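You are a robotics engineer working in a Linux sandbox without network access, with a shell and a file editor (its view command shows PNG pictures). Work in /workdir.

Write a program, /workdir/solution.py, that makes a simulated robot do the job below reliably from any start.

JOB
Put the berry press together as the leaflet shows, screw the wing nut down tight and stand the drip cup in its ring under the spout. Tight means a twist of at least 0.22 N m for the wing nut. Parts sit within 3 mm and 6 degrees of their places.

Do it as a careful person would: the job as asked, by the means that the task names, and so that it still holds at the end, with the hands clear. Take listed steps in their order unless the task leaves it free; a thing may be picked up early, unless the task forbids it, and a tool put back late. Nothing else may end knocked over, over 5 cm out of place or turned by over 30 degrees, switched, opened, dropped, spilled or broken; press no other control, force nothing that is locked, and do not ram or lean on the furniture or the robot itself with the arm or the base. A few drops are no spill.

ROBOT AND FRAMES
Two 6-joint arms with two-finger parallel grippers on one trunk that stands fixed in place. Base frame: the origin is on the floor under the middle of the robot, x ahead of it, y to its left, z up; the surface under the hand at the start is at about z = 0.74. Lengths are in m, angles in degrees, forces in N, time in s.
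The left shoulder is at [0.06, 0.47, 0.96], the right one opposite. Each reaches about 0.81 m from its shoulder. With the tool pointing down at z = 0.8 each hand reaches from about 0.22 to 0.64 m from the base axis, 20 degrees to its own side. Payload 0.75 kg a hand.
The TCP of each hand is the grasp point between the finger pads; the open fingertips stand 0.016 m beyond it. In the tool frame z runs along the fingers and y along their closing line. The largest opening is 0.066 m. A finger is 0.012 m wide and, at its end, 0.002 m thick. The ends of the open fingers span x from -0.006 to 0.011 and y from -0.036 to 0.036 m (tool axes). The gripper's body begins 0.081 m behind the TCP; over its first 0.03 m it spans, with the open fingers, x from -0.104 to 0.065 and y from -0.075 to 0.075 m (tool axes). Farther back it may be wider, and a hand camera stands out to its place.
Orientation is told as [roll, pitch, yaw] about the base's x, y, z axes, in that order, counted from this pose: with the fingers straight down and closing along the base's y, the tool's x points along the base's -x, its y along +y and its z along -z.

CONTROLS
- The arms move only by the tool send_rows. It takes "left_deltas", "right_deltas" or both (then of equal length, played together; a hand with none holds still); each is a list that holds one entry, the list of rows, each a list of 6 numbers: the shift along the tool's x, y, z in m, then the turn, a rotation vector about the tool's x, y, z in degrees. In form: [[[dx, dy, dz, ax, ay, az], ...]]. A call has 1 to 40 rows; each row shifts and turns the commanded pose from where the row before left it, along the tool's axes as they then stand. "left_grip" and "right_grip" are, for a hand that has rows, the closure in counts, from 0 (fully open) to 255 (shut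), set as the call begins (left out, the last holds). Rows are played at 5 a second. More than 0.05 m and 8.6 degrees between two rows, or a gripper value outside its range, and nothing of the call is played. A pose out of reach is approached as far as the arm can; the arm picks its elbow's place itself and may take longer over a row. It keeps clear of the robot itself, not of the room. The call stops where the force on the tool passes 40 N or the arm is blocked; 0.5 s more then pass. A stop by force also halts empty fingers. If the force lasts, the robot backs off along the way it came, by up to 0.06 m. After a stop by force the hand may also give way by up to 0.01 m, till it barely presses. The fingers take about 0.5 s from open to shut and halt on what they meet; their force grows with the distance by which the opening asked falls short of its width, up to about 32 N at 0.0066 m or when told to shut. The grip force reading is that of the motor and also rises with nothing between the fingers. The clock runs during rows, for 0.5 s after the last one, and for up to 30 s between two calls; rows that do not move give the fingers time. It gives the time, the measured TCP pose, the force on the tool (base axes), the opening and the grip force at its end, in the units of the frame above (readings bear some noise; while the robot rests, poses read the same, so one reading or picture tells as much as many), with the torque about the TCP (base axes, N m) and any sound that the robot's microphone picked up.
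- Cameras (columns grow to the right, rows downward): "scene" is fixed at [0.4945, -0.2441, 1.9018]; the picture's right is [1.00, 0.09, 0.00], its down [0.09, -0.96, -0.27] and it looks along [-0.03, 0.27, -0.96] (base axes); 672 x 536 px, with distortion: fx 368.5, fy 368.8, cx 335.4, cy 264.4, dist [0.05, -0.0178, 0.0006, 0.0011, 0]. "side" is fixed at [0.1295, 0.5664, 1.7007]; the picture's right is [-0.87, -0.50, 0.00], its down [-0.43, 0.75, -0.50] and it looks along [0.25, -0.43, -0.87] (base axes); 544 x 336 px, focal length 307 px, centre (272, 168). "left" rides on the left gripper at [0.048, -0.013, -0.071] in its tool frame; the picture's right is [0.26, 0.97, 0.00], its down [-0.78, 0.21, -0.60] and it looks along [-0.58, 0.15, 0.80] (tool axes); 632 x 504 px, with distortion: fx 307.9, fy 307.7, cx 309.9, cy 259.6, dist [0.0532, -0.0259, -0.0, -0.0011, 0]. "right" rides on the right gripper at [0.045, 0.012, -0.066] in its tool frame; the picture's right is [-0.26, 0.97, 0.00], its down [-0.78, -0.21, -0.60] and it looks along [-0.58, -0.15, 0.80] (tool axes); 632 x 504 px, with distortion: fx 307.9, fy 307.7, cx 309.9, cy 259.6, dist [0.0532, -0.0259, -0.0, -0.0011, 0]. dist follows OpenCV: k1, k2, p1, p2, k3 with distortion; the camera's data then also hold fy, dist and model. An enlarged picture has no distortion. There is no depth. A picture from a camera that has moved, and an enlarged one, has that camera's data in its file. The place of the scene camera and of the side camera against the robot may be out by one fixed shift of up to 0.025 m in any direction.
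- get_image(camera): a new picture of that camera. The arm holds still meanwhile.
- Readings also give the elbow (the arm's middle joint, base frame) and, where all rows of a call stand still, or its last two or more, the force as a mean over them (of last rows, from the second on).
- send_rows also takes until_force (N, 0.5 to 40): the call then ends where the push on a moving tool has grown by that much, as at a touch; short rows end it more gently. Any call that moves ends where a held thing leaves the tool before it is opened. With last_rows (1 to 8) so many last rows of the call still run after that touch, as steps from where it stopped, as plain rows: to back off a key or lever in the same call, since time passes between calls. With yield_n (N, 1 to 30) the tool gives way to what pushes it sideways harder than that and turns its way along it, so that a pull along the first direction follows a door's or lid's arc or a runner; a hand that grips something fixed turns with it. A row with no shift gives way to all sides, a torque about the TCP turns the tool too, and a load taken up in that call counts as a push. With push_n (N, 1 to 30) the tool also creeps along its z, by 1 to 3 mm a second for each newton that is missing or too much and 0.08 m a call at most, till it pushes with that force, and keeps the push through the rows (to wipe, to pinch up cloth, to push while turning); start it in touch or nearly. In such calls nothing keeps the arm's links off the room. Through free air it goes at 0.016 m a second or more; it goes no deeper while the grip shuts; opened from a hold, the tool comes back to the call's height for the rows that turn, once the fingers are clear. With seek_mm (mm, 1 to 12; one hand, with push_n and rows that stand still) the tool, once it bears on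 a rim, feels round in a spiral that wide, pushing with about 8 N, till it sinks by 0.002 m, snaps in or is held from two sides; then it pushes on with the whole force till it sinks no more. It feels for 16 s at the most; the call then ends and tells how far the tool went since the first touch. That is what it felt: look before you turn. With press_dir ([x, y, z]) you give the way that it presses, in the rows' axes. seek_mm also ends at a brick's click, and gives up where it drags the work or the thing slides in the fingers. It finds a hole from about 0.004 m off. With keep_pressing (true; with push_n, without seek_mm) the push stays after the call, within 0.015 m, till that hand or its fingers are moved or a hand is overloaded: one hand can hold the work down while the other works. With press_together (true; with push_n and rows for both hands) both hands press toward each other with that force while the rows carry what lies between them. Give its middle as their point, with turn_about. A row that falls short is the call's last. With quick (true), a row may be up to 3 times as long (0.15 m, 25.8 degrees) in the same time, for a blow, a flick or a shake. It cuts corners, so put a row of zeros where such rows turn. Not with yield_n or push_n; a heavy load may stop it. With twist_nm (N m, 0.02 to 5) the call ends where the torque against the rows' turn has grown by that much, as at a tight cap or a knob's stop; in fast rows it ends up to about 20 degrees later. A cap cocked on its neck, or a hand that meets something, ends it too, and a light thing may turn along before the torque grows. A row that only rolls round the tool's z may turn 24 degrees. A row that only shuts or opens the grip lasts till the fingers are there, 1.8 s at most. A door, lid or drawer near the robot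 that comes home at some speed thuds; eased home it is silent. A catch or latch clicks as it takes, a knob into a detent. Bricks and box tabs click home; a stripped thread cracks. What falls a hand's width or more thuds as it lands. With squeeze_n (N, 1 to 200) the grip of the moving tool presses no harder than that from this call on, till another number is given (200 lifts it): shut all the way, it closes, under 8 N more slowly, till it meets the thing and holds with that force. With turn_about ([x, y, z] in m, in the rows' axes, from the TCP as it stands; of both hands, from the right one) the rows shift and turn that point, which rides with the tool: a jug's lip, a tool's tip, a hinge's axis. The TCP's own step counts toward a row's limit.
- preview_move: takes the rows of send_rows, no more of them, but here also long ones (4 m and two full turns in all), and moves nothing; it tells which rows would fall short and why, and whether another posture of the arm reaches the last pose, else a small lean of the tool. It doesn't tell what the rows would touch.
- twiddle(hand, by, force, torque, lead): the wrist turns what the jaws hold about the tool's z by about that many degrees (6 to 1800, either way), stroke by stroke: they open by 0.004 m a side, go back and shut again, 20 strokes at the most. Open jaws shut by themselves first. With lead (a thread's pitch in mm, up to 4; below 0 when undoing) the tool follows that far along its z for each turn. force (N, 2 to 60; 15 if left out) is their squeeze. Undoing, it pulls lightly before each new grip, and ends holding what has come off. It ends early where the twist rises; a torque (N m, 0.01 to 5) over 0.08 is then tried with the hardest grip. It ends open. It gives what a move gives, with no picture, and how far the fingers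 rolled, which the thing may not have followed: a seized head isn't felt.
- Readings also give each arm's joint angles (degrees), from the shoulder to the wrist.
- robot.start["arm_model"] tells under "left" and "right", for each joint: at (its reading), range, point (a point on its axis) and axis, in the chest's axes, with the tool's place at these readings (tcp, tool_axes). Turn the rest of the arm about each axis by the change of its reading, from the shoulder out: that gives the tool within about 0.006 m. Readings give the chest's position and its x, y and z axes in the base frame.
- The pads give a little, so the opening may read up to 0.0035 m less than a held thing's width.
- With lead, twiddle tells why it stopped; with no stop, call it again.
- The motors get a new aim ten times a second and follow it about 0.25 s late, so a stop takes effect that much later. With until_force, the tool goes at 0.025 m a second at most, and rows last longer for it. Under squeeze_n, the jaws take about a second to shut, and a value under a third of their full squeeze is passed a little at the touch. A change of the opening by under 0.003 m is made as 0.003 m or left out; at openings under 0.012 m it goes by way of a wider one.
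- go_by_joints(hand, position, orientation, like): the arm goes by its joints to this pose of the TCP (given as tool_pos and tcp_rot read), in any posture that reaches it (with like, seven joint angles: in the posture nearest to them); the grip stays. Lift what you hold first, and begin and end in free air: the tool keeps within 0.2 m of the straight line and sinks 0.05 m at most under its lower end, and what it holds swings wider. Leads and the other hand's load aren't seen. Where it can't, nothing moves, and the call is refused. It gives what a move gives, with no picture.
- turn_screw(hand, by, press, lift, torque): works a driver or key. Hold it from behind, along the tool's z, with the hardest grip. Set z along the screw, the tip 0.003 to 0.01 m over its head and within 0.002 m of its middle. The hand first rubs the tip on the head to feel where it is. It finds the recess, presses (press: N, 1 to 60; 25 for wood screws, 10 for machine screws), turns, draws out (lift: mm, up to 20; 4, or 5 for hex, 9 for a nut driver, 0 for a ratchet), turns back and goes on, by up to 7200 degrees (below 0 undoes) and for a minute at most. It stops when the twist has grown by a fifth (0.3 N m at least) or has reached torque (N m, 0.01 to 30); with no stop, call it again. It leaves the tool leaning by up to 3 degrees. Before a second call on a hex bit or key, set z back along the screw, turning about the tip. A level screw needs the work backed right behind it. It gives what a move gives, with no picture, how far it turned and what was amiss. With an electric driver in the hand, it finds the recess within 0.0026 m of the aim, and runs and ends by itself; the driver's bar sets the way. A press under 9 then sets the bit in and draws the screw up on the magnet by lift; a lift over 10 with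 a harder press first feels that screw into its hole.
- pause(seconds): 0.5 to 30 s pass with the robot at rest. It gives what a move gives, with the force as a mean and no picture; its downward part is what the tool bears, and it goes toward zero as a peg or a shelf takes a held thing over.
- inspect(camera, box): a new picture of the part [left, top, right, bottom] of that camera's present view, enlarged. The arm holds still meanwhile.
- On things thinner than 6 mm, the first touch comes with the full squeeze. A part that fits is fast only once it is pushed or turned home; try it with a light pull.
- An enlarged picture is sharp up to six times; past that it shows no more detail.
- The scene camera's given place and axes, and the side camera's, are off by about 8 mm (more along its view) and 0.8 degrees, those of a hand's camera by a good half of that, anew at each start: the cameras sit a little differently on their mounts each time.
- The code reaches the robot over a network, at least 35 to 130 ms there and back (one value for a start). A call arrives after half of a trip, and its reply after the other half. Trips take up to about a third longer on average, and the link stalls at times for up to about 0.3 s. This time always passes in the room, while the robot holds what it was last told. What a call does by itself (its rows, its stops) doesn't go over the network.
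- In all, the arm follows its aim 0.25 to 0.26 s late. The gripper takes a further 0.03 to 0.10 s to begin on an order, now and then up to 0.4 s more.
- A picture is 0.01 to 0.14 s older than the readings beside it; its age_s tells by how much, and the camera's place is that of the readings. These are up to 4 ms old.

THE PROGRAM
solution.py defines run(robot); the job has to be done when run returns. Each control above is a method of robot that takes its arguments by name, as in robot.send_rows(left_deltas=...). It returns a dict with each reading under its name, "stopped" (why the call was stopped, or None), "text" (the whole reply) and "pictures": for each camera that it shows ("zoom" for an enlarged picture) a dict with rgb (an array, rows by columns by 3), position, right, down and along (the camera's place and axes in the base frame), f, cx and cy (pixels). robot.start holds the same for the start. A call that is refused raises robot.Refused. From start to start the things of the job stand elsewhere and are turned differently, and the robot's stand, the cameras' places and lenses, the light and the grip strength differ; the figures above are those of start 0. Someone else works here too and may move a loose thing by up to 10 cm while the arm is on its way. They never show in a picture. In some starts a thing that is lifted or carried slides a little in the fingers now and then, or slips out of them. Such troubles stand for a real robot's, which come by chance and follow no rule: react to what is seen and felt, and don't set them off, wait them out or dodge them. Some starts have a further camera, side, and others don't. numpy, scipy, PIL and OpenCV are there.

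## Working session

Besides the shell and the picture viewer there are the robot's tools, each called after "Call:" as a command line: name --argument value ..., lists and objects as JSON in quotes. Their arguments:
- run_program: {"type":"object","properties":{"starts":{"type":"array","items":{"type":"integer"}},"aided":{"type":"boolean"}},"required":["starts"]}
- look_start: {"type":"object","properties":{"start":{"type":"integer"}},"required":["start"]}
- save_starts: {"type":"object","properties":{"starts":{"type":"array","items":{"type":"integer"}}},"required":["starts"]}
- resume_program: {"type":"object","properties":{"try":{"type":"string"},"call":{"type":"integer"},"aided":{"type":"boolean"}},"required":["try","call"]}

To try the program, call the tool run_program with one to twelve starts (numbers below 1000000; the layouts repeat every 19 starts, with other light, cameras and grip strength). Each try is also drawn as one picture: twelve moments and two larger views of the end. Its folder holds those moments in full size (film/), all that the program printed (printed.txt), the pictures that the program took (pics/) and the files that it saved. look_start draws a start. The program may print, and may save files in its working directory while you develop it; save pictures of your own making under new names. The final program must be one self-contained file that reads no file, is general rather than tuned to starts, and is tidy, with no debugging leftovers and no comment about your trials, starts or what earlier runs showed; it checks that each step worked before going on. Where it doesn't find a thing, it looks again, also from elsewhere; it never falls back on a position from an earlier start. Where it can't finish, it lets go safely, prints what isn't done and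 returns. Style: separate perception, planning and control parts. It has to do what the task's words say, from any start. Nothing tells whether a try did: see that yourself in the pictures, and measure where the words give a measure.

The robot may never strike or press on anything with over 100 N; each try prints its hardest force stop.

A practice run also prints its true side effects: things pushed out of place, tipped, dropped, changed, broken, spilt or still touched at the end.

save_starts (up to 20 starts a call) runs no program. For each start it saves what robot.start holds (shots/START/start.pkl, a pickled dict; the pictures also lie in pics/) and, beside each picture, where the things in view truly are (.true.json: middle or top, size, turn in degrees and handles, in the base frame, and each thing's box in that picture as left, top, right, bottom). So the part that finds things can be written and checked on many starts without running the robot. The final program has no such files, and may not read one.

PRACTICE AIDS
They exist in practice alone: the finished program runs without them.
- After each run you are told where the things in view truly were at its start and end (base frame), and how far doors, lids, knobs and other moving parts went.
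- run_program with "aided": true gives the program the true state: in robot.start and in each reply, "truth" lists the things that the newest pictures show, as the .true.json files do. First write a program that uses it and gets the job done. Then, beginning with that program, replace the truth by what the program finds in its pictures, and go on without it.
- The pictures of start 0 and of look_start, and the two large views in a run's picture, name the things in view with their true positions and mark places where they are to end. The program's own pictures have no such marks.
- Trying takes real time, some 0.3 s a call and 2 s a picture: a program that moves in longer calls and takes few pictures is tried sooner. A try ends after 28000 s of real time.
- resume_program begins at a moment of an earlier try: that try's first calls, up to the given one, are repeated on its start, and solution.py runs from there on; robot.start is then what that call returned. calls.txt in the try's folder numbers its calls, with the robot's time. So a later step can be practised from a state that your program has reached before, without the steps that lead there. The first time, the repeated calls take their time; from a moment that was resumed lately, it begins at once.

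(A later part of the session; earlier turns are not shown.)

```bash
cd /workdir; ls src dev; wc -l src/*; cat src/60_job.py; cat dev/e_full.py
```

```text
dev:
__pycache__
a.png
armfit.py
armfit0.py
armfit2.py
armobs.pkl
b.png
baseD.pkl
baseD2.pkl
basefit.py
build.py
bundle.py
colors.py
cols.pkl
core.py
dbg.py
det.py
det0.png
det1.png
det10.png
det11.png
det12.png
det13.png
det14.png
det15.png
det16.png
det17.png
det18.png
det2.png
det3.png
det4.png
det5.png
det6.png
det7.png
det8.png
det9.png
dimfit.py
e_cal.py
e_full.py
e_ins.py
e_mosaic.py
e_parts.py
e_step.py
e_zoom.py
e_zoom2.py
ed.py
exp.py
ff.py
fingerfit.py
fits.pkl
grid.py
hv.py
kin.py
lag.py
lag2.py
lib0.py
m.py
m0.png
m1.png
m2.png
m3.png
m4.png
mont.py
mos.py
mos0.pkl
mos1.pkl
mos10.pkl
mos11.pkl
mos12.pkl
mos13.pkl
mos14.pkl
mos15.pkl
mos16.pkl
mos17.pkl
mos18.pkl
mos2.pkl
mos3.pkl
mos4.pkl
mos5.pkl
mos6.pkl
mos7.pkl
mos8.pkl
mos9.pkl
partfit.py
pc.py
plan.py
reach.py
rect.py
sfit.py
stavefit.py
t.py
t2.py
t3.py
t4.py
tt.py
viz.py
world0.pkl
world1.pkl
world10.pkl
world11.pkl
world12.pkl
world13.pkl
world14.pkl
world15.pkl
world16.pkl
world17.pkl
world18.pkl
world2.pkl
world3.pkl
world4.pkl
world5.pkl
world6.pkl
world7.pkl
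world8.pkl
world9.pkl
worlds.py
z2.py
z3.py
z4.py

src:
00_head.py
10_geometry.py
15_kinematics.py
20_models.py
30_vision.py
32_mosaic.py
35_calibration.py
36_world.py
37_detect.py
38_eyes.py
40_goals.py
42_planner.py
50_arm.py
60_job.py
    34 src/00_head.py
   263 src/10_geometry.py
    68 src/15_kinematics.py
   132 src/20_models.py
   353 src/30_vision.py
    28 src/32_mosaic.py
    46 src/35_calibration.py
    74 src/36_world.py
   120 src/37_detect.py
   155 src/38_eyes.py
    39 src/40_goals.py
   310 src/42_planner.py
   169 src/50_arm.py
   219 src/60_job.py
  2010 total
# ======================================================================================
# Control: the steps of the job
# ======================================================================================

PARKED = {"left": np.array([35, -30, 75, 0, 100, 0]) * DEG, "right": np.array([-35, -30, 75, 0, 100, 0]) * DEG}

TRIAL_SPOTS = [radius * MM * np.array([math.cos(2.4 * k), math.sin(2.4 * k)])
               for k, radius in enumerate((0, 0, 1, 1, 1.2, 1.4, 0, 1.6, 1.8, 2, 1, 2.2, 2.4, 2.6, 1.5, 2.8, 3, 3.2))]


class Job:
    def __init__(self, robot):
        self.arms = {hand: Arm(robot, hand) for hand in HANDS}
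        self.eyes = Eyes(robot)
        self.world, self.planner, self.steps, self.active = None, None, [], None

    def travel(self, arm, q):
        """Moves an arm through free air, once the other is out of the way."""
        if self.active is not arm:
            self.park()
        self.active = arm
        if np.isnan(q).any():
            raise Trouble(f"the {arm.name} arm cannot reach")
        arm.follow(self.planner.route(arm, q))

    def park(self):
        arm, self.active = self.active, None
        if arm is not None:
            arm.follow(self.planner.route(arm, PARKED[arm.name]))

    def prepare(self):
        """Clears the view, surveys the table and measures the errors of both arms."""
        for arm in self.arms.values():
            arm.follow([arm.q - np.array([0, 8, 0, 0, 0, 0]) * DEG, PARKED[arm.name]])
        self.eyes.survey()
        self.world = self.eyes.world
        self.planner = Planner(self.world, {hand: arm.kin for hand, arm in self.arms.items()})
        for arm in self.arms.values():
            arm.calibration = self.world.calibration
            self.calibrate(arm)
        self.eyes.settle_survey()
        self.steps = [self.planner.hardest_first(step) for step in leaflet_goals(self.world.press)]

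    def calibrate(self, arm):
        """Looks at the press from three different postures, and from more if it is hard to make out."""
        visited, good = [], 0
        for distances in ((0.30, 0.26, 0.28), (0.24, 0.33)):
            looks = []
            for distance in distances:
                visited.append(self.planner.new_vantage(arm, apply(self.world.press, DISH_FLOOR * Z), distance, visited))
                self.travel(arm, visited[-1])
                looks.append((self.eyes.hand_view(arm), copy.copy(arm)))
            self.eyes.learn_mount(arm, [view for view, _ in looks])
            for view, then in looks:
                then.camera = arm.camera
                good += self.eyes.calibrate(then, view)
                log("offsets", arm.name, r1(arm.offsets, 1 / DEG), r1(then.q, 1 / DEG, 0))  #D
            if good >= 2:
                return
        raise Trouble(f"the {arm.name} hand's camera does not find the press")

    def stand_off(self, arm, tool):
        """A pose well back from a grasp, from which the part is in view."""
        choices = [shifted(backed(tool, back * MM), up * MM * Z)
                   for back, up in ((100, 10), (100, 40), (75, 35), (60, 70), (40, 50), (100, 80), (130, 30))]
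        gaps = [clearance(*hand_at([T], FULL_OPENING), self.planner.obstacles(), enough=22 * MM)[0]
                if posture_cost(arm.kin, T) < NEVER else -NEVER for T in choices]
        return choices[int(np.argmax(gaps))]

    def pick(self, move, goal):
        """Takes up a part; returns the move as it was finally planned."""
        arm, part = self.arms[move.hand], move.part
        for _ in range(3):
            aimed = part.T @ move.hold
            self.travel(arm, arm.kin.solve(self.stand_off(arm, aimed)))
            part.fresh = False
            self.eyes.see_part(arm, part, neighbours=True)
            move = self.planner.plan([part], goal, [arm.name], aimed)
            if move is None:
                raise Trouble(f"the {part.kind.name} cannot be taken")
            if np.linalg.norm(step_between(aimed, part.T @ move.hold)[3:]) < 25 * DEG:
                break
        else:
            self.travel(arm, arm.kin.solve(self.stand_off(arm, part.T @ move.hold)))
        log("move", describe(move))  #D
        arm.set_opening(move.opening)
        arm.through([backed(part.T @ move.hold, APPROACH + 15 * MM), backed(part.T @ move.hold, APPROACH)], 20 * MM)
        self.eyes.see_part(arm, part)
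        check_truth(self, part, "near")  #D
        tool = part.T @ move.hold
        arm.through([backed(tool, APPROACH - 10 * MM), backed(tool, 18 * MM)])
        arm.through([backed(tool, 6 * MM)])
        arm.through([tool], free=False)
        log("at part", r1(arm.pose[:3, :3].T @ arm.miss(tool, PAD)))  #D
        arm.close(move.width, 12 if part.kind is CUP else 200)
        if not -4.5 * MM < arm.opening - move.width < 3 * MM:
            arm.set_opening(move.opening)
            arm.through([backed(tool, APPROACH)], free=False)
            raise Lost(f"the fingers did not close on the {part.kind.name}")
        arm.held, arm.grasp = part, pinched(part, inverse(part.T) @ arm.pose, move.hold)
        arm.through([shifted(tool, step) for step in move.lift], free=False)
        return move

    def sight(self, arm, move):
        """Looks at the held part and the press; returns the part's seat as it appears to this arm."""
        for _ in range(2):
            view = self.eyes.hand_view(arm)
            held = self.eyes.see_held(arm, view)
            press = self.eyes.see_press(arm, view) if move.goal.in_press else None
            keep_look(self, arm, view, press, move)  #D
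            if press is None:
                return move.seat
            if press.quality > 0.5 and held:
                return press.T @ inverse(self.world.press) @ move.seat
        raise Trouble(f"the {move.part.kind.name} and its place cannot be made out")

    def bring(self, arm, move):
        """Carries the held part to just over the rim that it has to pass; returns its seat as seen from there."""
        first = move.goal.rises[0]
        self.travel(arm, arm.kin.solve(shifted(move.seat, first + 8 * MM * Z) @ arm.grasp))
        arm.through([shifted(move.seat, first) @ arm.grasp])
        seat, height = self.sight(arm, move), move.goal.entry + 11 * MM
        arm.through([shifted(seat, first) @ arm.grasp, arm.holding_at(seat, min(first[2], height + 9 * MM))])
        arm.through([arm.holding_at(seat, height)])
        return self.sight(arm, move)

    def feel_in(self, arm, move, seat):
        """Tries spots round the seat, lightly, till the part passes the rim; returns the seat where it did."""
        entry = move.goal.entry
        for k, aside in enumerate(TRIAL_SPOTS):
            spot = seat @ frame([*aside, 0])
            for height in (6, 3, 1) if k % 3 == 0 else (3, 1):
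                arm.through([arm.holding_at(spot, entry + height * MM)])
            log("try", k, off(arm, seat))  #D
            if arm.lower(spot, max(entry - 11 * MM, -3 * MM)) < max(entry - 6 * MM, 1.5 * MM):
                log("in", k, off(arm, seat))  #D
                return spot
            arm.through([arm.holding_at(spot, entry + (6 if k % 3 < 2 else 10) * MM)], 4 * MM, free=False)
            if k % 3 == 2:
                seat = self.sight(arm, move)
        raise Trouble(f"the {move.part.kind.name} does not go in")

    def put(self, move):
        """Sets the held part down at its goal, lets go and checks that it is there."""
        arm, goal = self.arms[move.hand], move.goal
        seat = self.bring(arm, move)
        checkpoint(self, goal.name, move=move, seat=seat)  #D
        if goal.kind is NUT and goal.in_press:
            return self.start_thread(arm, move, seat)
        if goal.in_press:
            seat = self.feel_in(arm, move, seat)
            if arm.height_over(seat) > 8 * MM:
                arm.lower(seat, 4 * MM, 12 * MM)
        height = arm.lower(seat, -3 * MM if goal.in_press else -22 * MM)
        log("down", off(arm, seat))  #D
        if goal.in_press and height > 4 * MM:
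            raise Trouble(f"the {goal.kind.name} does not go all the way down")
        arm.through([arm.holding_at(seat, height - 1 * MM)], free=False)
        self.let_go(arm, move)
        if goal.in_press:
            self.eyes.check_seated(arm, move.part)
            goal.part = move.part

    def let_go(self, arm, move):
        part, tool = arm.held, arm.kin.forward(arm.aimed_q)
        part.T = move.seat if move.goal.in_press else self.world.rest(part.kind, arm.pose @ inverse(arm.grasp), 9 * Z)
        part.placed, part.fresh, arm.held = move.goal.in_press, False, None
        arm.set_opening(move.release)
        arm.through([backed(tool, APPROACH)], free=False)

    def fulfil(self, goal):
        """Brings a part to a goal, by way of a free spot if need be, and starts afresh after any trouble."""
        for _ in range(8):
            try:
                parts = [part for part in self.world.parts if part.kind is goal.kind and not part.placed]
                if not parts:
                    raise Lost(f"no {goal.kind.name} is to be seen")
                move = self.planner.plan(parts, goal)
                if move is None:
                    raise Trouble(f"no {goal.kind.name} can be brought to its place")
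                log("=====", goal.name, describe(move))  #D
                self.put(self.pick(move, goal))
                if goal.part is not None:
                    return
            except Trouble as trouble:
                print(f"{goal.name}: {trouble}")
                log("TROUBLE", trouble)  #D
                self.recover()
        raise Trouble(f"{goal.name} is not in its place")

    def recover(self):
        """Empties the working hand, clears the view and looks the table over again."""
        arm = self.active
        if arm is not None:
            if arm.held is not None and arm.opening > 2 * MM:
                raise RuntimeError("holding")
            arm.held = None
            arm.through([backed(arm.pose, 30 * MM)], free=False)
            arm.set_opening(FULL_OPENING)
        self.park()
        self.eyes.survey()

    def assemble(self):
        self.prepare()
        checkpoint(self, "ready")  #D
        for goal in itertools.chain(*self.steps):
            if goal.kind is not NUT:
                self.fulfil(goal)
            else:
                checkpoint(self, "before nut")  #D
        self.park()


def pinched(part, touch, planned):
    """The tool's pose in a part's frame once the fingers have squared and centred the part between them."""
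    if part.kind.fold:
        touch = turned_about(touch, apply(touch, PAD), turn_vector(turn_between(touch[:3, 1], planned[:3, 1])))
    across = touch[:3, 1]
    return shifted(touch, across * (across @ (apply(planned, PAD) - apply(touch, PAD))))
def run(robot):
    DBG['keep']=True
    Job(Spy(robot)).assemble()
```

```bash
cd /workdir; cat src/50_arm.py; cat dev/dbg.py
```

```text
# ======================================================================================
# Control: moving one arm
# ======================================================================================

class Arm:
    """Moves one arm along paths of true joint angles.

    The joints are soft and stick, so each motor is aimed a little ahead of its joint:
    by half its dead band toward where it is going, and by a learnt sag.
    """

    HALF_BAND = np.array([0.08, 0.75, 0.40, 0.25, 0.18, 0.22]) * DEG

    def __init__(self, robot, name):
        self.robot, self.name = robot, name
        self.kin = Kinematics(robot.start["arm_model"][name], robot.start["chest position"])
        self.calibration = None
        self._note(robot.start)
        self.command, self.aim = self.read_pose, self.kin.solve(self.read_pose)
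        self.camera = self.given_camera = inverse(self.read_pose) @ camera_frame(robot.start["pictures"][name])
        self.sag, self.side = np.zeros(6), np.zeros(6)
        self.held, self.grasp = None, None

    def _note(self, reply):
        self.read_pose = tool_frame(reply[self.name + "_tool_pos"], reply[self.name + "_tcp_rot"])
        self.opening, self.force = reply[self.name + "_width"], np.array(reply[self.name + "_contact_force"])
        self.joint_readings = list(reply[self.name + "_joint angles"])

    def picture(self):
        """A picture of the hand's camera. Its data also tell where the arm has come to rest."""
        picture = self.robot.get_image(camera=self.name)["pictures"][self.name]
        check_creep(self, picture)  #D
        self.read_pose = camera_frame(picture) @ inverse(self.given_camera)
        return picture

    @property
    def offsets(self):
        return np.zeros(6) if self.calibration is None else self.calibration.offsets[self.name]

    @property
    def q(self):
        fine = self.kin.solve(self.read_pose)
        return (self.kin.joints(self.joint_readings) if np.isnan(fine).any() else fine) + self.offsets

    @property
    def pose(self):
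        return self.kin.forward(self.q)

    @property
    def aimed_q(self):
        return self.aim + self.offsets

    def _send(self, commands, rest, **options):
        rows = []
        for T in commands:
            step, self.command = inverse(self.command) @ T, T
            rows.append([*step[:3, 3].tolist(), *(turn_vector(step[:3, :3]) / DEG).tolist()])
        rows += [[0.0] * 6] * rest
        for first in range(0, len(rows), 40):
            reply = self.robot.send_rows(**{self.name + "_deltas": [rows[first:first + 40]]}, **options)
            self._note(reply)
            if reply["stopped"]:
                self._resync()
                raise Trouble(f"the {self.name} arm stopped: {reply['stopped']}")

    def _resync(self):
        """Takes up the command from where the arm is, after it has not done what was sent."""
        self.command, self.aim = self.read_pose, self.q - self.offsets
        self.sag, self.side = np.zeros(6), np.zeros(6)

    def follow(self, path, stride=30 * MM, free=True, rest=3):
        """Goes through a list of joint vectors, at most a stride for each row.

        In free air the arm learns its sag from where it ends.
        """
        path = np.asarray(path) - self.offsets
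        if np.isnan(path).any():
            raise Trouble(f"the {self.name} arm cannot reach")
        commands, anchor = [], self.q - self.offsets if free else self.aim
        for q in self._paced(self.aim, path, stride):
            going = np.abs(q - anchor) > 0.12 * DEG
            self.side, anchor = np.where(going, np.sign(q - anchor), self.side), np.where(going, q, anchor)
            commands.append(self.kin.forward(q + self.sag + self.side * self.HALF_BAND))
        self.aim = path[-1]
        self._send(self._within_limits(commands), rest)
        if free:
            miss = self.aim - (self.q - self.offsets)
            if np.linalg.norm(self.kin.forward(self.aim)[:3, 3] - self.read_pose[:3, 3]) > 30 * MM:
                self._resync()
                raise Trouble(f"the {self.name} arm did not get there")
            self.sag = np.clip(self.sag + 0.7 * miss, -3 * DEG, 3 * DEG)

    def _paced(self, start, path, stride):
        """Joint vectors, one for each row, that start and end gently."""
        fine = [start]
        for q in path:
            count = int(np.abs(q - fine[-1]).max() / (3 * DEG)) + 1
            fine += list(np.linspace(fine[-1], q, count + 1)[1:])
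        fine = np.array(fine)
        places = np.array([self.kin.forward(q)[:3, 3] for q in fine])
        lengths = np.maximum(np.linalg.norm(np.diff(places, axis=0), axis=1),
                             np.abs(np.diff(fine, axis=0)).max(1) * 0.2) + 1e-9
        marks = np.r_[0, np.cumsum(lengths)]
        speeds = np.ones(math.ceil(marks[-1] / stride) + (marks[-1] > stride))
        speeds[[0, -1]] = 0.5
        wanted = np.cumsum(speeds) / speeds.sum() * marks[-1]
        return np.stack([np.interp(wanted, marks, joint) for joint in fine.T], 1)

    def _within_limits(self, commands):
        """Splits the steps that are longer than a row may be."""
        result = []
        for T in commands:
            last = result[-1] if result else self.command
            step = step_between(last, T)
            count = int(max(np.linalg.norm(step[:3]) / (48 * MM), np.linalg.norm(step[3:]) / (8.4 * DEG))) + 1
            result += [moved(last, step * (k + 1) / count) for k in range(count)]
        return result

    def through(self, poses, stride=12 * MM, free=True, rest=3):
        """Goes on straight lines through the poses."""
        fine = [self.kin.forward(self.aimed_q)]
        for T in poses:
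            fine += between(fine[-1], T, 8 * MM)
        path = self.kin.solve(np.array(fine))
        if not np.all(np.abs(np.diff(path, axis=0)) < 30 * DEG):
            raise Trouble(f"the {self.name} arm cannot reach")
        self.follow(path[1:], stride, free, rest)

    def miss(self, T, point):
        """How far a point that rides with the tool is from where it would be at pose T."""
        return apply(self.pose, point) - apply(T, point)

    def settle(self, T, point=PAD, tolerance=1.5 * MM, tries=8):
        """Nudges the arm in free air till the point is within tolerance."""
        for _ in range(tries):
            if (np.linalg.norm(self.miss(T, point)) < tolerance
                    and np.linalg.norm(step_between(self.pose, T)[3:]) < 1.2 * DEG):
                return
            self.through([T])

    def holding_at(self, seat, height=0.0, aside=(0, 0)):
        """The tool's pose that holds the part at a height over a seat."""
        return seat @ frame([*aside, height]) @ self.grasp

    def height_over(self, seat):
        return (inverse(seat) @ self.pose @ inverse(self.grasp))[2, 3]

    def lower(self, seat, bottom, stride=4 * MM):
        """Lowers the held part step by step toward a height over a seat, till something bears it.

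        Returns the height that it has reached.
        """
        aimed, unloaded = (inverse(seat) @ self.kin.forward(self.aimed_q) @ inverse(self.grasp))[2, 3], self.force[2]
        for height in np.linspace(aimed, bottom, max(1, math.ceil((aimed - bottom) / stride)) + 1)[1:]:
            self.through([self.holding_at(seat, height)], stride / 2, free=False)
            lag, load = self.height_over(seat) - height, self.force[2] - unloaded
            log("   lower", r1([height, lag]), round(load, 1))  #D
            if lag > 6 * MM or (lag > 2.5 * MM and load > 6):
                break
        return self.height_over(seat)

    def set_opening(self, opening):
        counts = int(np.clip(round(255 * (1 - opening / FULL_OPENING)), 0, 255))
        self._send([], 3, **{self.name + "_grip": counts})

    def close(self, width, force=200):
        """Shuts the fingers on a part, the last millimetres gently."""
        self.set_opening(width + 4 * MM)
        self._send([], 7, squeeze_n=force, **{self.name + "_grip": 255})
import pickle, time, os
DBG=dict(n=0,t0=time.time(),truth=None,live=os.path.basename(os.getcwd())!='workdir',calls=0)
def r1(v,k=1000,d=1): return np.round(np.asarray(v,float)*k,d).tolist()
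def rs(s): return f'{r1(s[:3])}mm {r1(s[3:],1/DEG)}deg'
def log(*a): print(f"[{time.time()-DBG['t0']:.0f} c{DBG['calls']}]",*a,flush=True,file=open('log.txt','a') if DBG['live'] else None)
def snap(tag,view,items,others=()):
    if not DBG['live']: return
    DBG['n']+=1; im=np.ascontiguousarray(view.raw[:,:,::-1])
    for shape,T in items:
        c=Contour(view,shape,T,others,700)
        for p,cr in zip(c.pixels,c.crease): cv2.circle(im,(int(p[0]*8),int(p[1]*8)),6,(255,255,0) if cr else (0,255,0),-1,cv2.LINE_AA,3)
    s=f"{DBG['n']} c{DBG['calls']} {tag}"; cv2.putText(im,s,(4,18),0,.6,(0,0,0),4); cv2.putText(im,s,(4,18),0,.6,(0,255,255),1)
    cv2.imwrite(f"s{DBG['n']:03d}.jpg",im,[1,85])
def keep(tag,**k):
    if DBG['live']: pickle.dump(k,open(f"k{DBG['calls']:04d}_{tag}.pkl",'wb'))
class Spy:
    def __init__(s,robot): s.r=robot; s.start=robot.start; s.Refused=robot.Refused
    def __getattr__(s,name):
        def f(**k):
            DBG['calls']+=1; r=getattr(s.r,name)(**k)
            if r.get('truth'): DBG['truth']=r['truth']
            return r
        return f
NAME={k.name:k for k in KINDS}; NAME['basket stave']=STAVE; NAME['steel hoop']=HOOP
def describe(m):
    a=m.part.T@m.hold; b=m.seat@m.grasp; f=lambda T:f"{math.copysign(angle_between(T[:3,2],-Z),T[2,0])/DEG:.0f}"
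    return f"{(m.goal.name or 'RELAY').replace('stave ','S')[:5]}:{m.hand[0]} {m.cost:.1f} w{m.width*1000:.0f}z{apply(m.grasp,PAD)[2]*1000:.0f} t{f(a)}/{f(b)} o{m.opening*1000:.0f}/{m.release*1000:.0f}"
def true_of(kind,point):
    c=[t for t in DBG['truth'] or [] if NAME[t['name']] is kind]
    return min(c,key=lambda t:np.linalg.norm(point-t['centre'])) if c else None
def check_truth(job,part,tag,T=None):
    T=part.T if T is None else T; m=apply(T,part.shape.middle); t=true_of(part.kind,m)
    if t: log('  TRUE',tag,'est-true',r1(m-t['centre']),'tilt',round(angle_between(T[:3,2],Z)/DEG,1),t['tilt'],'dyaw',round(wrap(heading(T)/DEG-t['yaw'],180),1) if part.kind.fold else '')
class Pk(pickle.Pickler):
    def persistent_id(s,o):
        if isinstance(o,Spy): return 'robot'
        if isinstance(o,(type,Shape,Kind)):
            for k in KINDS:
                if o is k.shape: return 'shape:'+k.name
            for n,v in globals().items():
                if v is o and getattr(o,'__module__',__name__)==__name__: return n
class Upk(pickle.Unpickler):
    def persistent_load(s,n): return s.robot if n=='robot' else NAME[n[6:]].shape if n.startswith('shape:') else globals()[n]
def checkpoint(job,tag='',**extra):
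    if not DBG['live']: return
    with open(f"ck{DBG['calls']:04d}_{str(tag).replace(' ','_')}.pkl",'wb') as f: Pk(f).dump((job,extra,DBG['calls']))
def restore(path,robot):
    u=Upk(open(path,'rb')); u.robot=robot; job,extra,DBG['calls']=u.load(); return job,extra
def check_creep(arm,pic):
    d=step_between(arm.read_pose@arm.given_camera,camera_frame(pic))
    DBG['pic']=pic
    if np.linalg.norm(d[:3])>.35*MM: log('  creep',rs(d))
def off(arm,seat): return rs(step_between(np.eye(4),inverse(seat)@arm.pose@inverse(arm.grasp)))
def keep_look(job,arm,v,press,move):
    P=arm.pose@inverse(arm.grasp); T=job.world.press if press is None else press.T
    if DBG.get('keep'): keep('look',raw=v.raw,pic={k:x for k,x in DBG['pic'].items() if k!='rgb'},T=v.T,pose=arm.pose,P=P,press=T,kind=move.part.kind.name,truth=DBG['truth'],opening=arm.opening,tint=job.eyes.tints[arm.name])
    snap('look',v,[(PRESS,T),(move.part.shape,P)],job.eyes.hiding(arm,[job.world.press_item,move.part]))
```

Call:
run_program --starts '[1,5,9,0,10,17]' --aided true

```text
start 1: the program crashed; ended at 118 s after 36 calls; force stops 0; side effects: none; picture: runs/019_start1/film.png
truly, at the start (base frame, m): sieve disc middle [0.343, -0.251, 0.759], turned -104.0 degrees; basket stave middle [0.32, 0.48, 0.779], turned 42.0 degrees; basket stave middle [0.291, 0.097, 0.779], turned 89.0 degrees; basket stave middle [0.467, 0.532, 0.779], turned -52.0 degrees; basket stave middle [0.391, 0.504, 0.779], turned -2.0 degrees; basket stave middle [0.307, 0.316, 0.787], turned 68.0 degrees; basket stave middle [0.611, 0.075, 0.779], turned 47.0 degrees; basket stave middle [0.28, 0.055, 0.779], turned 136.0 degrees; basket stave middle [0.588, 0.141, 0.779], turned -142.0 degrees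; steel hoop middle [0.58, 0.3, 0.762], turned -119.0 degrees; press plate middle [0.424, -0.549, 0.77], turned -166.0 degrees; spacer block middle [0.482, -0.209, 0.753], turned -72.0 degrees; spacer block middle [0.726, -0.386, 0.745], turned -131.0 degrees; thrust washer middle [0.458, -0.4, 0.76], turned -94.0 degrees; drip cup middle [0.497, -0.306, 0.765], turned 27.0 degrees; wing nut middle [0.672, -0.198, 0.752], turned -135.0 degrees
truly, at the end (base frame, m): sieve disc middle [0.343, -0.251, 0.759], turned -104.0 degrees; basket stave middle [0.32, 0.48, 0.779], turned 42.0 degrees; basket stave middle [0.291, 0.097, 0.779], turned 89.0 degrees; basket stave middle [0.467, 0.532, 0.779], turned -52.0 degrees; basket stave middle [0.391, 0.504, 0.779], turned -2.0 degrees; basket stave middle [0.307, 0.316, 0.787], turned 68.0 degrees; basket stave middle [0.611, 0.075, 0.779], turned 47.0 degrees; basket stave middle [0.28, 0.055, 0.779], turned 136.0 degrees; basket stave middle [0.588, 0.141, 0.779], turned -142.0 degrees; steel hoop middle [0.58, 0.3, 0.762], turned -119.0 degrees; press plate middle [0.424, -0.549, 0.77], turned -166.0 degrees; spacer block middle [0.482, -0.209, 0.753], turned -72.0 degrees; spacer block middle [0.726, -0.386, 0.745], turned -131.0 degrees; thrust washer middle [0.458, -0.4, 0.76], turned -94.0 degrees; drip cup middle [0.497, -0.306, 0.765], turned 27.0 degrees; wing nut middle [0.672, -0.198, 0.752], turned -135.0 degrees
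Traceback (most recent call last):
  File "solution.py", line 2100, in run
    Job(Spy(robot)).assemble()
    ~~~~~~~~~~~~~~~~~~~~~~~~^^
  File "solution.py", line 2025, in assemble
    self.fulfil(goal)
    ~~~~~~~~~~~^^^^^^
  File "solution.py", line 1999, in fulfil
    self.put(self.pick(move, goal))
             ~~~~~~~~~^^^^^^^^^^^^
  File "solution.py", line 1894, in pick
    self.eyes.see_part(arm, part, neighbours=True)
    ~~~~~~~~~~~~~~~~~~^^^^^^^^^^^^^^^^^^^^^^^^^^^^
  File "solution.py", line 1256, in see_part
    keep("part", view=view, pose=arm.pose, T=part.T, kind=part.kind.name, truth=DBG["truth"]) if DBG.get("keep") else 0  #D
    ~~~~^^^^^^^^^^^^^^^^^^^^^^^^^^^^^^^^^^^^^^^^^^^^^^^^^^^^^^^^^^^^^^^^^^^^^^^^^^^^^^^^^^^^^
  File "solution.py", line 2053, in keep
    if DBG['live']: pickle.dump(k,open(f"k{DBG['calls']:04d}_{tag}.pkl",'wb'))
                    ~~~~~~~~~~~^^^^^^^^^^^^^^^^^^^^^^^^^^^^^^^^^^^^^^^^^^^^^^^
_pickle.PicklingError: Can't pickle <class '<run_path>.View'>: import of module '<run_path>' failed

start 5: the program crashed; ended at 121 s after 36 calls; force stops 0; side effects: none; picture: runs/019_start5/film.png
truly, at the start (base frame, m): sieve disc middle [0.557, -0.23, 0.759], turned 24.0 degrees; basket stave middle [0.502, 0.358, 0.779], turned 1.0 degrees; basket stave middle [0.447, 0.409, 0.787], turned -161.0 degrees; basket stave middle [0.445, 0.458, 0.787], turned 160.0 degrees; basket stave middle [0.353, 0.563, 0.787], turned -172.0 degrees; basket stave middle [0.327, 0.687, 0.747], turned -92.0 degrees; basket stave middle [0.624, 0.312, 0.779], turned -115.0 degrees; basket stave middle [0.603, 0.271, 0.779], turned -107.0 degrees; basket stave middle [0.403, 0.363, 0.779], turned 178.0 degrees; steel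 hoop middle [0.542, 0.591, 0.761], turned -146.0 degrees; press plate middle [0.331, -0.104, 0.778], turned -91.0 degrees; spacer block middle [0.643, -0.109, 0.745], turned 70.0 degrees; spacer block middle [0.436, -0.095, 0.753], turned 115.0 degrees; thrust washer middle [0.458, -0.21, 0.76], turned -90.0 degrees; drip cup middle [0.627, 0.071, 0.757], turned 112.0 degrees; wing nut middle [0.361, -0.335, 0.752], turned -91.0 degrees
truly, at the end (base frame, m): sieve disc middle [0.557, -0.23, 0.759], turned 24.0 degrees; basket stave middle [0.502, 0.358, 0.779], turned 1.0 degrees; basket stave middle [0.447, 0.409, 0.787], turned -161.0 degrees; basket stave middle [0.445, 0.458, 0.787], turned 160.0 degrees; basket stave middle [0.353, 0.563, 0.787], turned -172.0 degrees; basket stave middle [0.327, 0.687, 0.747], turned -92.0 degrees; basket stave middle [0.624, 0.312, 0.779], turned -115.0 degrees; basket stave middle [0.603, 0.271, 0.779], turned -107.0 degrees; basket stave middle [0.403, 0.363, 0.779], turned 178.0 degrees; steel hoop middle [0.542, 0.591, 0.761], turned -146.0 degrees; press plate middle [0.331, -0.104, 0.778], turned -91.0 degrees; spacer block middle [0.643, -0.109, 0.745], turned 70.0 degrees; spacer block middle [0.436, -0.095, 0.753], turned 115.0 degrees; thrust washer middle [0.458, -0.21, 0.76], turned -90.0 degrees; drip cup middle [0.627, 0.071, 0.757], turned 112.0 degrees; wing nut middle [0.361, -0.335, 0.752], turned -91.0 degrees
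Traceback (most recent call last):
  File "solution.py", line 2100, in run
    Job(Spy(robot)).assemble()
    ~~~~~~~~~~~~~~~~~~~~~~~~^^
  File "solution.py", line 2025, in assemble
    self.fulfil(goal)
    ~~~~~~~~~~~^^^^^^
  File "solution.py", line 1999, in fulfil
    self.put(self.pick(move, goal))
             ~~~~~~~~~^^^^^^^^^^^^
  File "solution.py", line 1894, in pick
    self.eyes.see_part(arm, part, neighbours=True)
    ~~~~~~~~~~~~~~~~~~^^^^^^^^^^^^^^^^^^^^^^^^^^^^
  File "solution.py", line 1256, in see_part
    keep("part", view=view, pose=arm.pose, T=part.T, kind=part.kind.name, truth=DBG["truth"]) if DBG.get("keep") else 0  #D
    ~~~~^^^^^^^^^^^^^^^^^^^^^^^^^^^^^^^^^^^^^^^^^^^^^^^^^^^^^^^^^^^^^^^^^^^^^^^^^^^^^^^^^^^^^
  File "solution.py", line 2053, in keep
    if DBG['live']: pickle.dump(k,open(f"k{DBG['calls']:04d}_{tag}.pkl",'wb'))
                    ~~~~~~~~~~~^^^^^^^^^^^^^^^^^^^^^^^^^^^^^^^^^^^^^^^^^^^^^^^
_pickle.PicklingError: Can't pickle <class '<run_path>.View'>: import of module '<run_path>' failed

start 9: the program crashed; ended at 104 s after 34 calls; force stops 0; side effects: none; picture: runs/019_start9/film.png
truly, at the start (base frame, m): sieve disc middle [0.38, -0.346, 0.759], turned 119.0 degrees; basket stave middle [0.283, -0.006, 0.779], turned -168.0 degrees; basket stave middle [0.292, 0.201, 0.787], turned 88.0 degrees; basket stave middle [0.512, 0.31, 0.787], turned 101.0 degrees; basket stave middle [0.292, 0.109, 0.787], turned 102.0 degrees; basket stave middle [0.352, 0.163, 0.787], turned -90.0 degrees; basket stave middle [0.45, 0.273, 0.787], turned -149.0 degrees; basket stave middle [0.389, 0.379, 0.779], turned 169.0 degrees; basket stave middle [0.317, 0.405, 0.779], turned -3.0 degrees; steel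 hoop middle [0.521, 0.142, 0.761], turned 175.0 degrees; press plate middle [0.501, -0.607, 0.77], turned -13.0 degrees; spacer block middle [0.622, -0.216, 0.745], turned 62.0 degrees; spacer block middle [0.592, -0.36, 0.753], turned 96.0 degrees; thrust washer middle [0.458, -0.51, 0.76], turned -90.0 degrees; drip cup middle [0.305, -0.611, 0.757], turned 165.0 degrees; wing nut middle [0.497, -0.319, 0.76], turned 92.0 degrees
truly, at the end (base frame, m): sieve disc middle [0.38, -0.346, 0.759], turned 119.0 degrees; basket stave middle [0.283, -0.006, 0.779], turned -168.0 degrees; basket stave middle [0.292, 0.201, 0.787], turned 88.0 degrees; basket stave middle [0.512, 0.31, 0.787], turned 101.0 degrees; basket stave middle [0.292, 0.109, 0.787], turned 102.0 degrees; basket stave middle [0.352, 0.163, 0.787], turned -90.0 degrees; basket stave middle [0.45, 0.273, 0.787], turned -149.0 degrees; basket stave middle [0.389, 0.379, 0.779], turned 169.0 degrees; basket stave middle [0.317, 0.405, 0.779], turned -3.0 degrees; steel hoop middle [0.521, 0.142, 0.761], turned 175.0 degrees; press plate middle [0.501, -0.607, 0.77], turned -13.0 degrees; spacer block middle [0.622, -0.216, 0.745], turned 62.0 degrees; spacer block middle [0.592, -0.36, 0.753], turned 96.0 degrees; thrust washer middle [0.458, -0.51, 0.76], turned -90.0 degrees; drip cup middle [0.305, -0.611, 0.757], turned 165.0 degrees; wing nut middle [0.497, -0.319, 0.76], turned 92.0 degrees
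Traceback (most recent call last):
  File "solution.py", line 2100, in run
    Job(Spy(robot)).assemble()
    ~~~~~~~~~~~~~~~~~~~~~~~~^^
  File "solution.py", line 2025, in assemble
    self.fulfil(goal)
    ~~~~~~~~~~~^^^^^^
  File "solution.py", line 1999, in fulfil
    self.put(self.pick(move, goal))
             ~~~~~~~~~^^^^^^^^^^^^
  File "solution.py", line 1894, in pick
    self.eyes.see_part(arm, part, neighbours=True)
    ~~~~~~~~~~~~~~~~~~^^^^^^^^^^^^^^^^^^^^^^^^^^^^
  File "solution.py", line 1256, in see_part
    keep("part", view=view, pose=arm.pose, T=part.T, kind=part.kind.name, truth=DBG["truth"]) if DBG.get("keep") else 0  #D
    ~~~~^^^^^^^^^^^^^^^^^^^^^^^^^^^^^^^^^^^^^^^^^^^^^^^^^^^^^^^^^^^^^^^^^^^^^^^^^^^^^^^^^^^^^
  File "solution.py", line 2053, in keep
    if DBG['live']: pickle.dump(k,open(f"k{DBG['calls']:04d}_{tag}.pkl",'wb'))
                    ~~~~~~~~~~~^^^^^^^^^^^^^^^^^^^^^^^^^^^^^^^^^^^^^^^^^^^^^^^
_pickle.PicklingError: Can't pickle <class '<run_path>.View'>: import of module '<run_path>' failed

start 0: the program crashed; ended at 112 s after 27 calls; force stops 0; side effects: none; picture: runs/019_start0/film.png
truly, at the start (base frame, m): sieve disc middle [0.364, -0.259, 0.759], turned -87.0 degrees; basket stave middle [0.495, 0.483, 0.779], turned 95.0 degrees; basket stave middle [0.304, 0.435, 0.787], turned 130.0 degrees; basket stave middle [0.443, 0.488, 0.779], turned -163.0 degrees; basket stave middle [0.264, 0.124, 0.747], turned -60.0 degrees; basket stave middle [0.289, 0.254, 0.787], turned -168.0 degrees; basket stave middle [0.577, 0.146, 0.779], turned -1.0 degrees; basket stave middle [0.475, 0.157, 0.779], turned 58.0 degrees; basket stave middle [0.433, 0.202, 0.787], turned 66.0 degrees; steel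 hoop middle [0.481, 0.342, 0.761], turned -77.0 degrees; press plate middle [0.371, -0.382, 0.778], turned -87.0 degrees; spacer block middle [0.597, -0.09, 0.745], turned 79.0 degrees; spacer block middle [0.63, -0.207, 0.752], turned -165.0 degrees; thrust washer middle [0.482, -0.401, 0.76], turned -87.0 degrees; drip cup middle [0.392, -0.511, 0.757], turned -129.0 degrees; wing nut middle [0.521, -0.326, 0.76], turned -168.0 degrees
truly, at the end (base frame, m): sieve disc middle [0.364, -0.259, 0.759], turned -87.0 degrees; basket stave middle [0.495, 0.483, 0.779], turned 95.0 degrees; basket stave middle [0.304, 0.435, 0.787], turned 130.0 degrees; basket stave middle [0.443, 0.488, 0.779], turned -163.0 degrees; basket stave middle [0.264, 0.124, 0.747], turned -60.0 degrees; basket stave middle [0.289, 0.254, 0.787], turned -168.0 degrees; basket stave middle [0.577, 0.146, 0.779], turned -1.0 degrees; basket stave middle [0.475, 0.157, 0.779], turned 58.0 degrees; basket stave middle [0.433, 0.202, 0.787], turned 66.0 degrees; steel hoop middle [0.481, 0.342, 0.761], turned -77.0 degrees; press plate middle [0.371, -0.382, 0.778], turned -87.0 degrees; spacer block middle [0.597, -0.09, 0.745], turned 79.0 degrees; spacer block middle [0.63, -0.207, 0.752], turned -165.0 degrees; thrust washer middle [0.482, -0.401, 0.76], turned -87.0 degrees; drip cup middle [0.392, -0.511, 0.757], turned -129.0 degrees; wing nut middle [0.521, -0.326, 0.76], turned -168.0 degrees
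Traceback (most recent call last):
  File "solution.py", line 2100, in run
    Job(Spy(robot)).assemble()
    ~~~~~~~~~~~~~~~~~~~~~~~~^^
  File "solution.py", line 2025, in assemble
    self.fulfil(goal)
    ~~~~~~~~~~~^^^^^^
  File "solution.py", line 1999, in fulfil
    self.put(self.pick(move, goal))
             ~~~~~~~~~^^^^^^^^^^^^
  File "solution.py", line 1894, in pick
    self.eyes.see_part(arm, part, neighbours=True)
    ~~~~~~~~~~~~~~~~~~^^^^^^^^^^^^^^^^^^^^^^^^^^^^
  File "solution.py", line 1256, in see_part
    keep("part", view=view, pose=arm.pose, T=part.T, kind=part.kind.name, truth=DBG["truth"]) if DBG.get("keep") else 0  #D
    ~~~~^^^^^^^^^^^^^^^^^^^^^^^^^^^^^^^^^^^^^^^^^^^^^^^^^^^^^^^^^^^^^^^^^^^^^^^^^^^^^^^^^^^^^
  File "solution.py", line 2053, in keep
    if DBG['live']: pickle.dump(k,open(f"k{DBG['calls']:04d}_{tag}.pkl",'wb'))
                    ~~~~~~~~~~~^^^^^^^^^^^^^^^^^^^^^^^^^^^^^^^^^^^^^^^^^^^^^^^
_pickle.PicklingError: Can't pickle <class '<run_path>.View'>: import of module '<run_path>' failed

start 10: the program crashed; ended at 110 s after 35 calls; force stops 0; side effects: none; picture: runs/019_start10/film.png
truly, at the start (base frame, m): sieve disc middle [0.348, -0.162, 0.759], turned -90.0 degrees; basket stave middle [0.365, 0.586, 0.747], turned -109.0 degrees; basket stave middle [0.501, 0.243, 0.759], turned -90.0 degrees; basket stave middle [0.365, 0.4, 0.787], turned -1.0 degrees; basket stave middle [0.281, 0.581, 0.779], turned -170.0 degrees; basket stave middle [0.356, 0.45, 0.787], turned -179.0 degrees; basket stave middle [0.435, 0.531, 0.787], turned -29.0 degrees; basket stave middle [0.366, 0.293, 0.787], turned -142.0 degrees; basket stave middle [0.658, 0.304, 0.771], turned 174.0 degrees; steel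 hoop middle [0.528, 0.412, 0.765], turned -90.0 degrees; press plate middle [0.348, -0.285, 0.778], turned -90.0 degrees; spacer block middle [0.675, -0.144, 0.745], turned 108.0 degrees; spacer block middle [0.458, -0.232, 0.753], turned -90.0 degrees; thrust washer middle [0.458, -0.31, 0.76], turned -90.0 degrees; drip cup middle [0.443, -0.421, 0.757], turned 138.0 degrees; wing nut middle [0.545, -0.401, 0.752], turned -141.0 degrees
truly, at the end (base frame, m): sieve disc middle [0.348, -0.162, 0.759], turned -90.0 degrees; basket stave middle [0.365, 0.586, 0.747], turned -109.0 degrees; basket stave middle [0.501, 0.243, 0.759], turned -90.0 degrees; basket stave middle [0.365, 0.4, 0.787], turned -1.0 degrees; basket stave middle [0.281, 0.581, 0.779], turned -170.0 degrees; basket stave middle [0.356, 0.45, 0.787], turned -179.0 degrees; basket stave middle [0.435, 0.531, 0.787], turned -29.0 degrees; basket stave middle [0.366, 0.293, 0.787], turned -142.0 degrees; basket stave middle [0.658, 0.304, 0.771], turned 174.0 degrees; steel hoop middle [0.528, 0.412, 0.765], turned -90.0 degrees; press plate middle [0.348, -0.285, 0.778], turned -90.0 degrees; spacer block middle [0.675, -0.144, 0.745], turned 108.0 degrees; spacer block middle [0.458, -0.232, 0.753], turned -90.0 degrees; thrust washer middle [0.458, -0.31, 0.76], turned -90.0 degrees; drip cup middle [0.443, -0.421, 0.757], turned 138.0 degrees; wing nut middle [0.545, -0.401, 0.752], turned -141.0 degrees
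Traceback (most recent call last):
  File "solution.py", line 2100, in run
    Job(Spy(robot)).assemble()
    ~~~~~~~~~~~~~~~~~~~~~~~~^^
  File "solution.py", line 2025, in assemble
    self.fulfil(goal)
    ~~~~~~~~~~~^^^^^^
  File "solution.py", line 1999, in fulfil
    self.put(self.pick(move, goal))
             ~~~~~~~~~^^^^^^^^^^^^
  File "solution.py", line 1894, in pick
    self.eyes.see_part(arm, part, neighbours=True)
    ~~~~~~~~~~~~~~~~~~^^^^^^^^^^^^^^^^^^^^^^^^^^^^
  File "solution.py", line 1256, in see_part
    keep("part", view=view, pose=arm.pose, T=part.T, kind=part.kind.name, truth=DBG["truth"]) if DBG.get("keep") else 0  #D
    ~~~~^^^^^^^^^^^^^^^^^^^^^^^^^^^^^^^^^^^^^^^^^^^^^^^^^^^^^^^^^^^^^^^^^^^^^^^^^^^^^^^^^^^^^
  File "solution.py", line 2053, in keep
    if DBG['live']: pickle.dump(k,open(f"k{DBG['calls']:04d}_{tag}.pkl",'wb'))
                    ~~~~~~~~~~~^^^^^^^^^^^^^^^^^^^^^^^^^^^^^^^^^^^^^^^^^^^^^^^
_pickle.PicklingError: Can't pickle <class '<run_path>.View'>: import of module '<run_path>' failed

start 17: the program crashed; ended at 123 s after 39 calls; force stops 0; side effects: none; picture: runs/019_start17/film.png
truly, at the start (base frame, m): sieve disc middle [0.358, -0.366, 0.759], turned -1.0 degrees; basket stave middle [0.319, 0.398, 0.747], turned -153.0 degrees; basket stave middle [0.36, 0.161, 0.787], turned 0.0 degrees; basket stave middle [0.366, 0.428, 0.779], turned 104.0 degrees; basket stave middle [0.596, 0.174, 0.787], turned 35.0 degrees; basket stave middle [0.582, 0.054, 0.779], turned 46.0 degrees; basket stave middle [0.285, -0.097, 0.779], turned 49.0 degrees; basket stave middle [0.291, 0.195, 0.787], turned -5.0 degrees; basket stave middle [0.631, 0.014, 0.779], turned -102.0 degrees; steel hoop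 middle [0.526, 0.322, 0.76], turned 81.0 degrees; press plate middle [0.383, -0.48, 0.778], turned -77.0 degrees; spacer block middle [0.62, -0.13, 0.745], turned -48.0 degrees; spacer block middle [0.517, -0.416, 0.753], turned 19.0 degrees; thrust washer middle [0.476, -0.534, 0.76], turned -88.0 degrees; drip cup middle [0.635, -0.243, 0.757], turned 28.0 degrees; wing nut middle [0.604, -0.459, 0.76], turned 76.0 degrees
truly, at the end (base frame, m): sieve disc middle [0.358, -0.366, 0.759], turned -1.0 degrees; basket stave middle [0.319, 0.398, 0.747], turned -153.0 degrees; basket stave middle [0.36, 0.161, 0.787], turned 0.0 degrees; basket stave middle [0.366, 0.428, 0.779], turned 104.0 degrees; basket stave middle [0.596, 0.174, 0.787], turned 35.0 degrees; basket stave middle [0.582, 0.054, 0.779], turned 46.0 degrees; basket stave middle [0.285, -0.097, 0.779], turned 49.0 degrees; basket stave middle [0.291, 0.195, 0.787], turned -5.0 degrees; basket stave middle [0.631, 0.014, 0.779], turned -102.0 degrees; steel hoop middle [0.526, 0.322, 0.76], turned 81.0 degrees; press plate middle [0.383, -0.48, 0.778], turned -77.0 degrees; spacer block middle [0.62, -0.13, 0.745], turned -48.0 degrees; spacer block middle [0.517, -0.416, 0.753], turned 19.0 degrees; thrust washer middle [0.476, -0.534, 0.76], turned -88.0 degrees; drip cup middle [0.635, -0.243, 0.757], turned 28.0 degrees; wing nut middle [0.604, -0.459, 0.76], turned 76.0 degrees
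Traceback (most recent call last):
  File "solution.py", line 2100, in run
    Job(Spy(robot)).assemble()
    ~~~~~~~~~~~~~~~~~~~~~~~~^^
  File "solution.py", line 2025, in assemble
    self.fulfil(goal)
    ~~~~~~~~~~~^^^^^^
  File "solution.py", line 1999, in fulfil
    self.put(self.pick(move, goal))
             ~~~~~~~~~^^^^^^^^^^^^
  File "solution.py", line 1894, in pick
    self.eyes.see_part(arm, part, neighbours=True)
    ~~~~~~~~~~~~~~~~~~^^^^^^^^^^^^^^^^^^^^^^^^^^^^
  File "solution.py", line 1256, in see_part
    keep("part", view=view, pose=arm.pose, T=part.T, kind=part.kind.name, truth=DBG["truth"]) if DBG.get("keep") else 0  #D
    ~~~~^^^^^^^^^^^^^^^^^^^^^^^^^^^^^^^^^^^^^^^^^^^^^^^^^^^^^^^^^^^^^^^^^^^^^^^^^^^^^^^^^^^^^
  File "solution.py", line 2053, in keep
    if DBG['live']: pickle.dump(k,open(f"k{DBG['calls']:04d}_{tag}.pkl",'wb'))
                    ~~~~~~~~~~~^^^^^^^^^^^^^^^^^^^^^^^^^^^^^^^^^^^^^^^^^^^^^^^
_pickle.PicklingError: Can't pickle <class '<run_path>.View'>: import of module '<run_path>' failed
```

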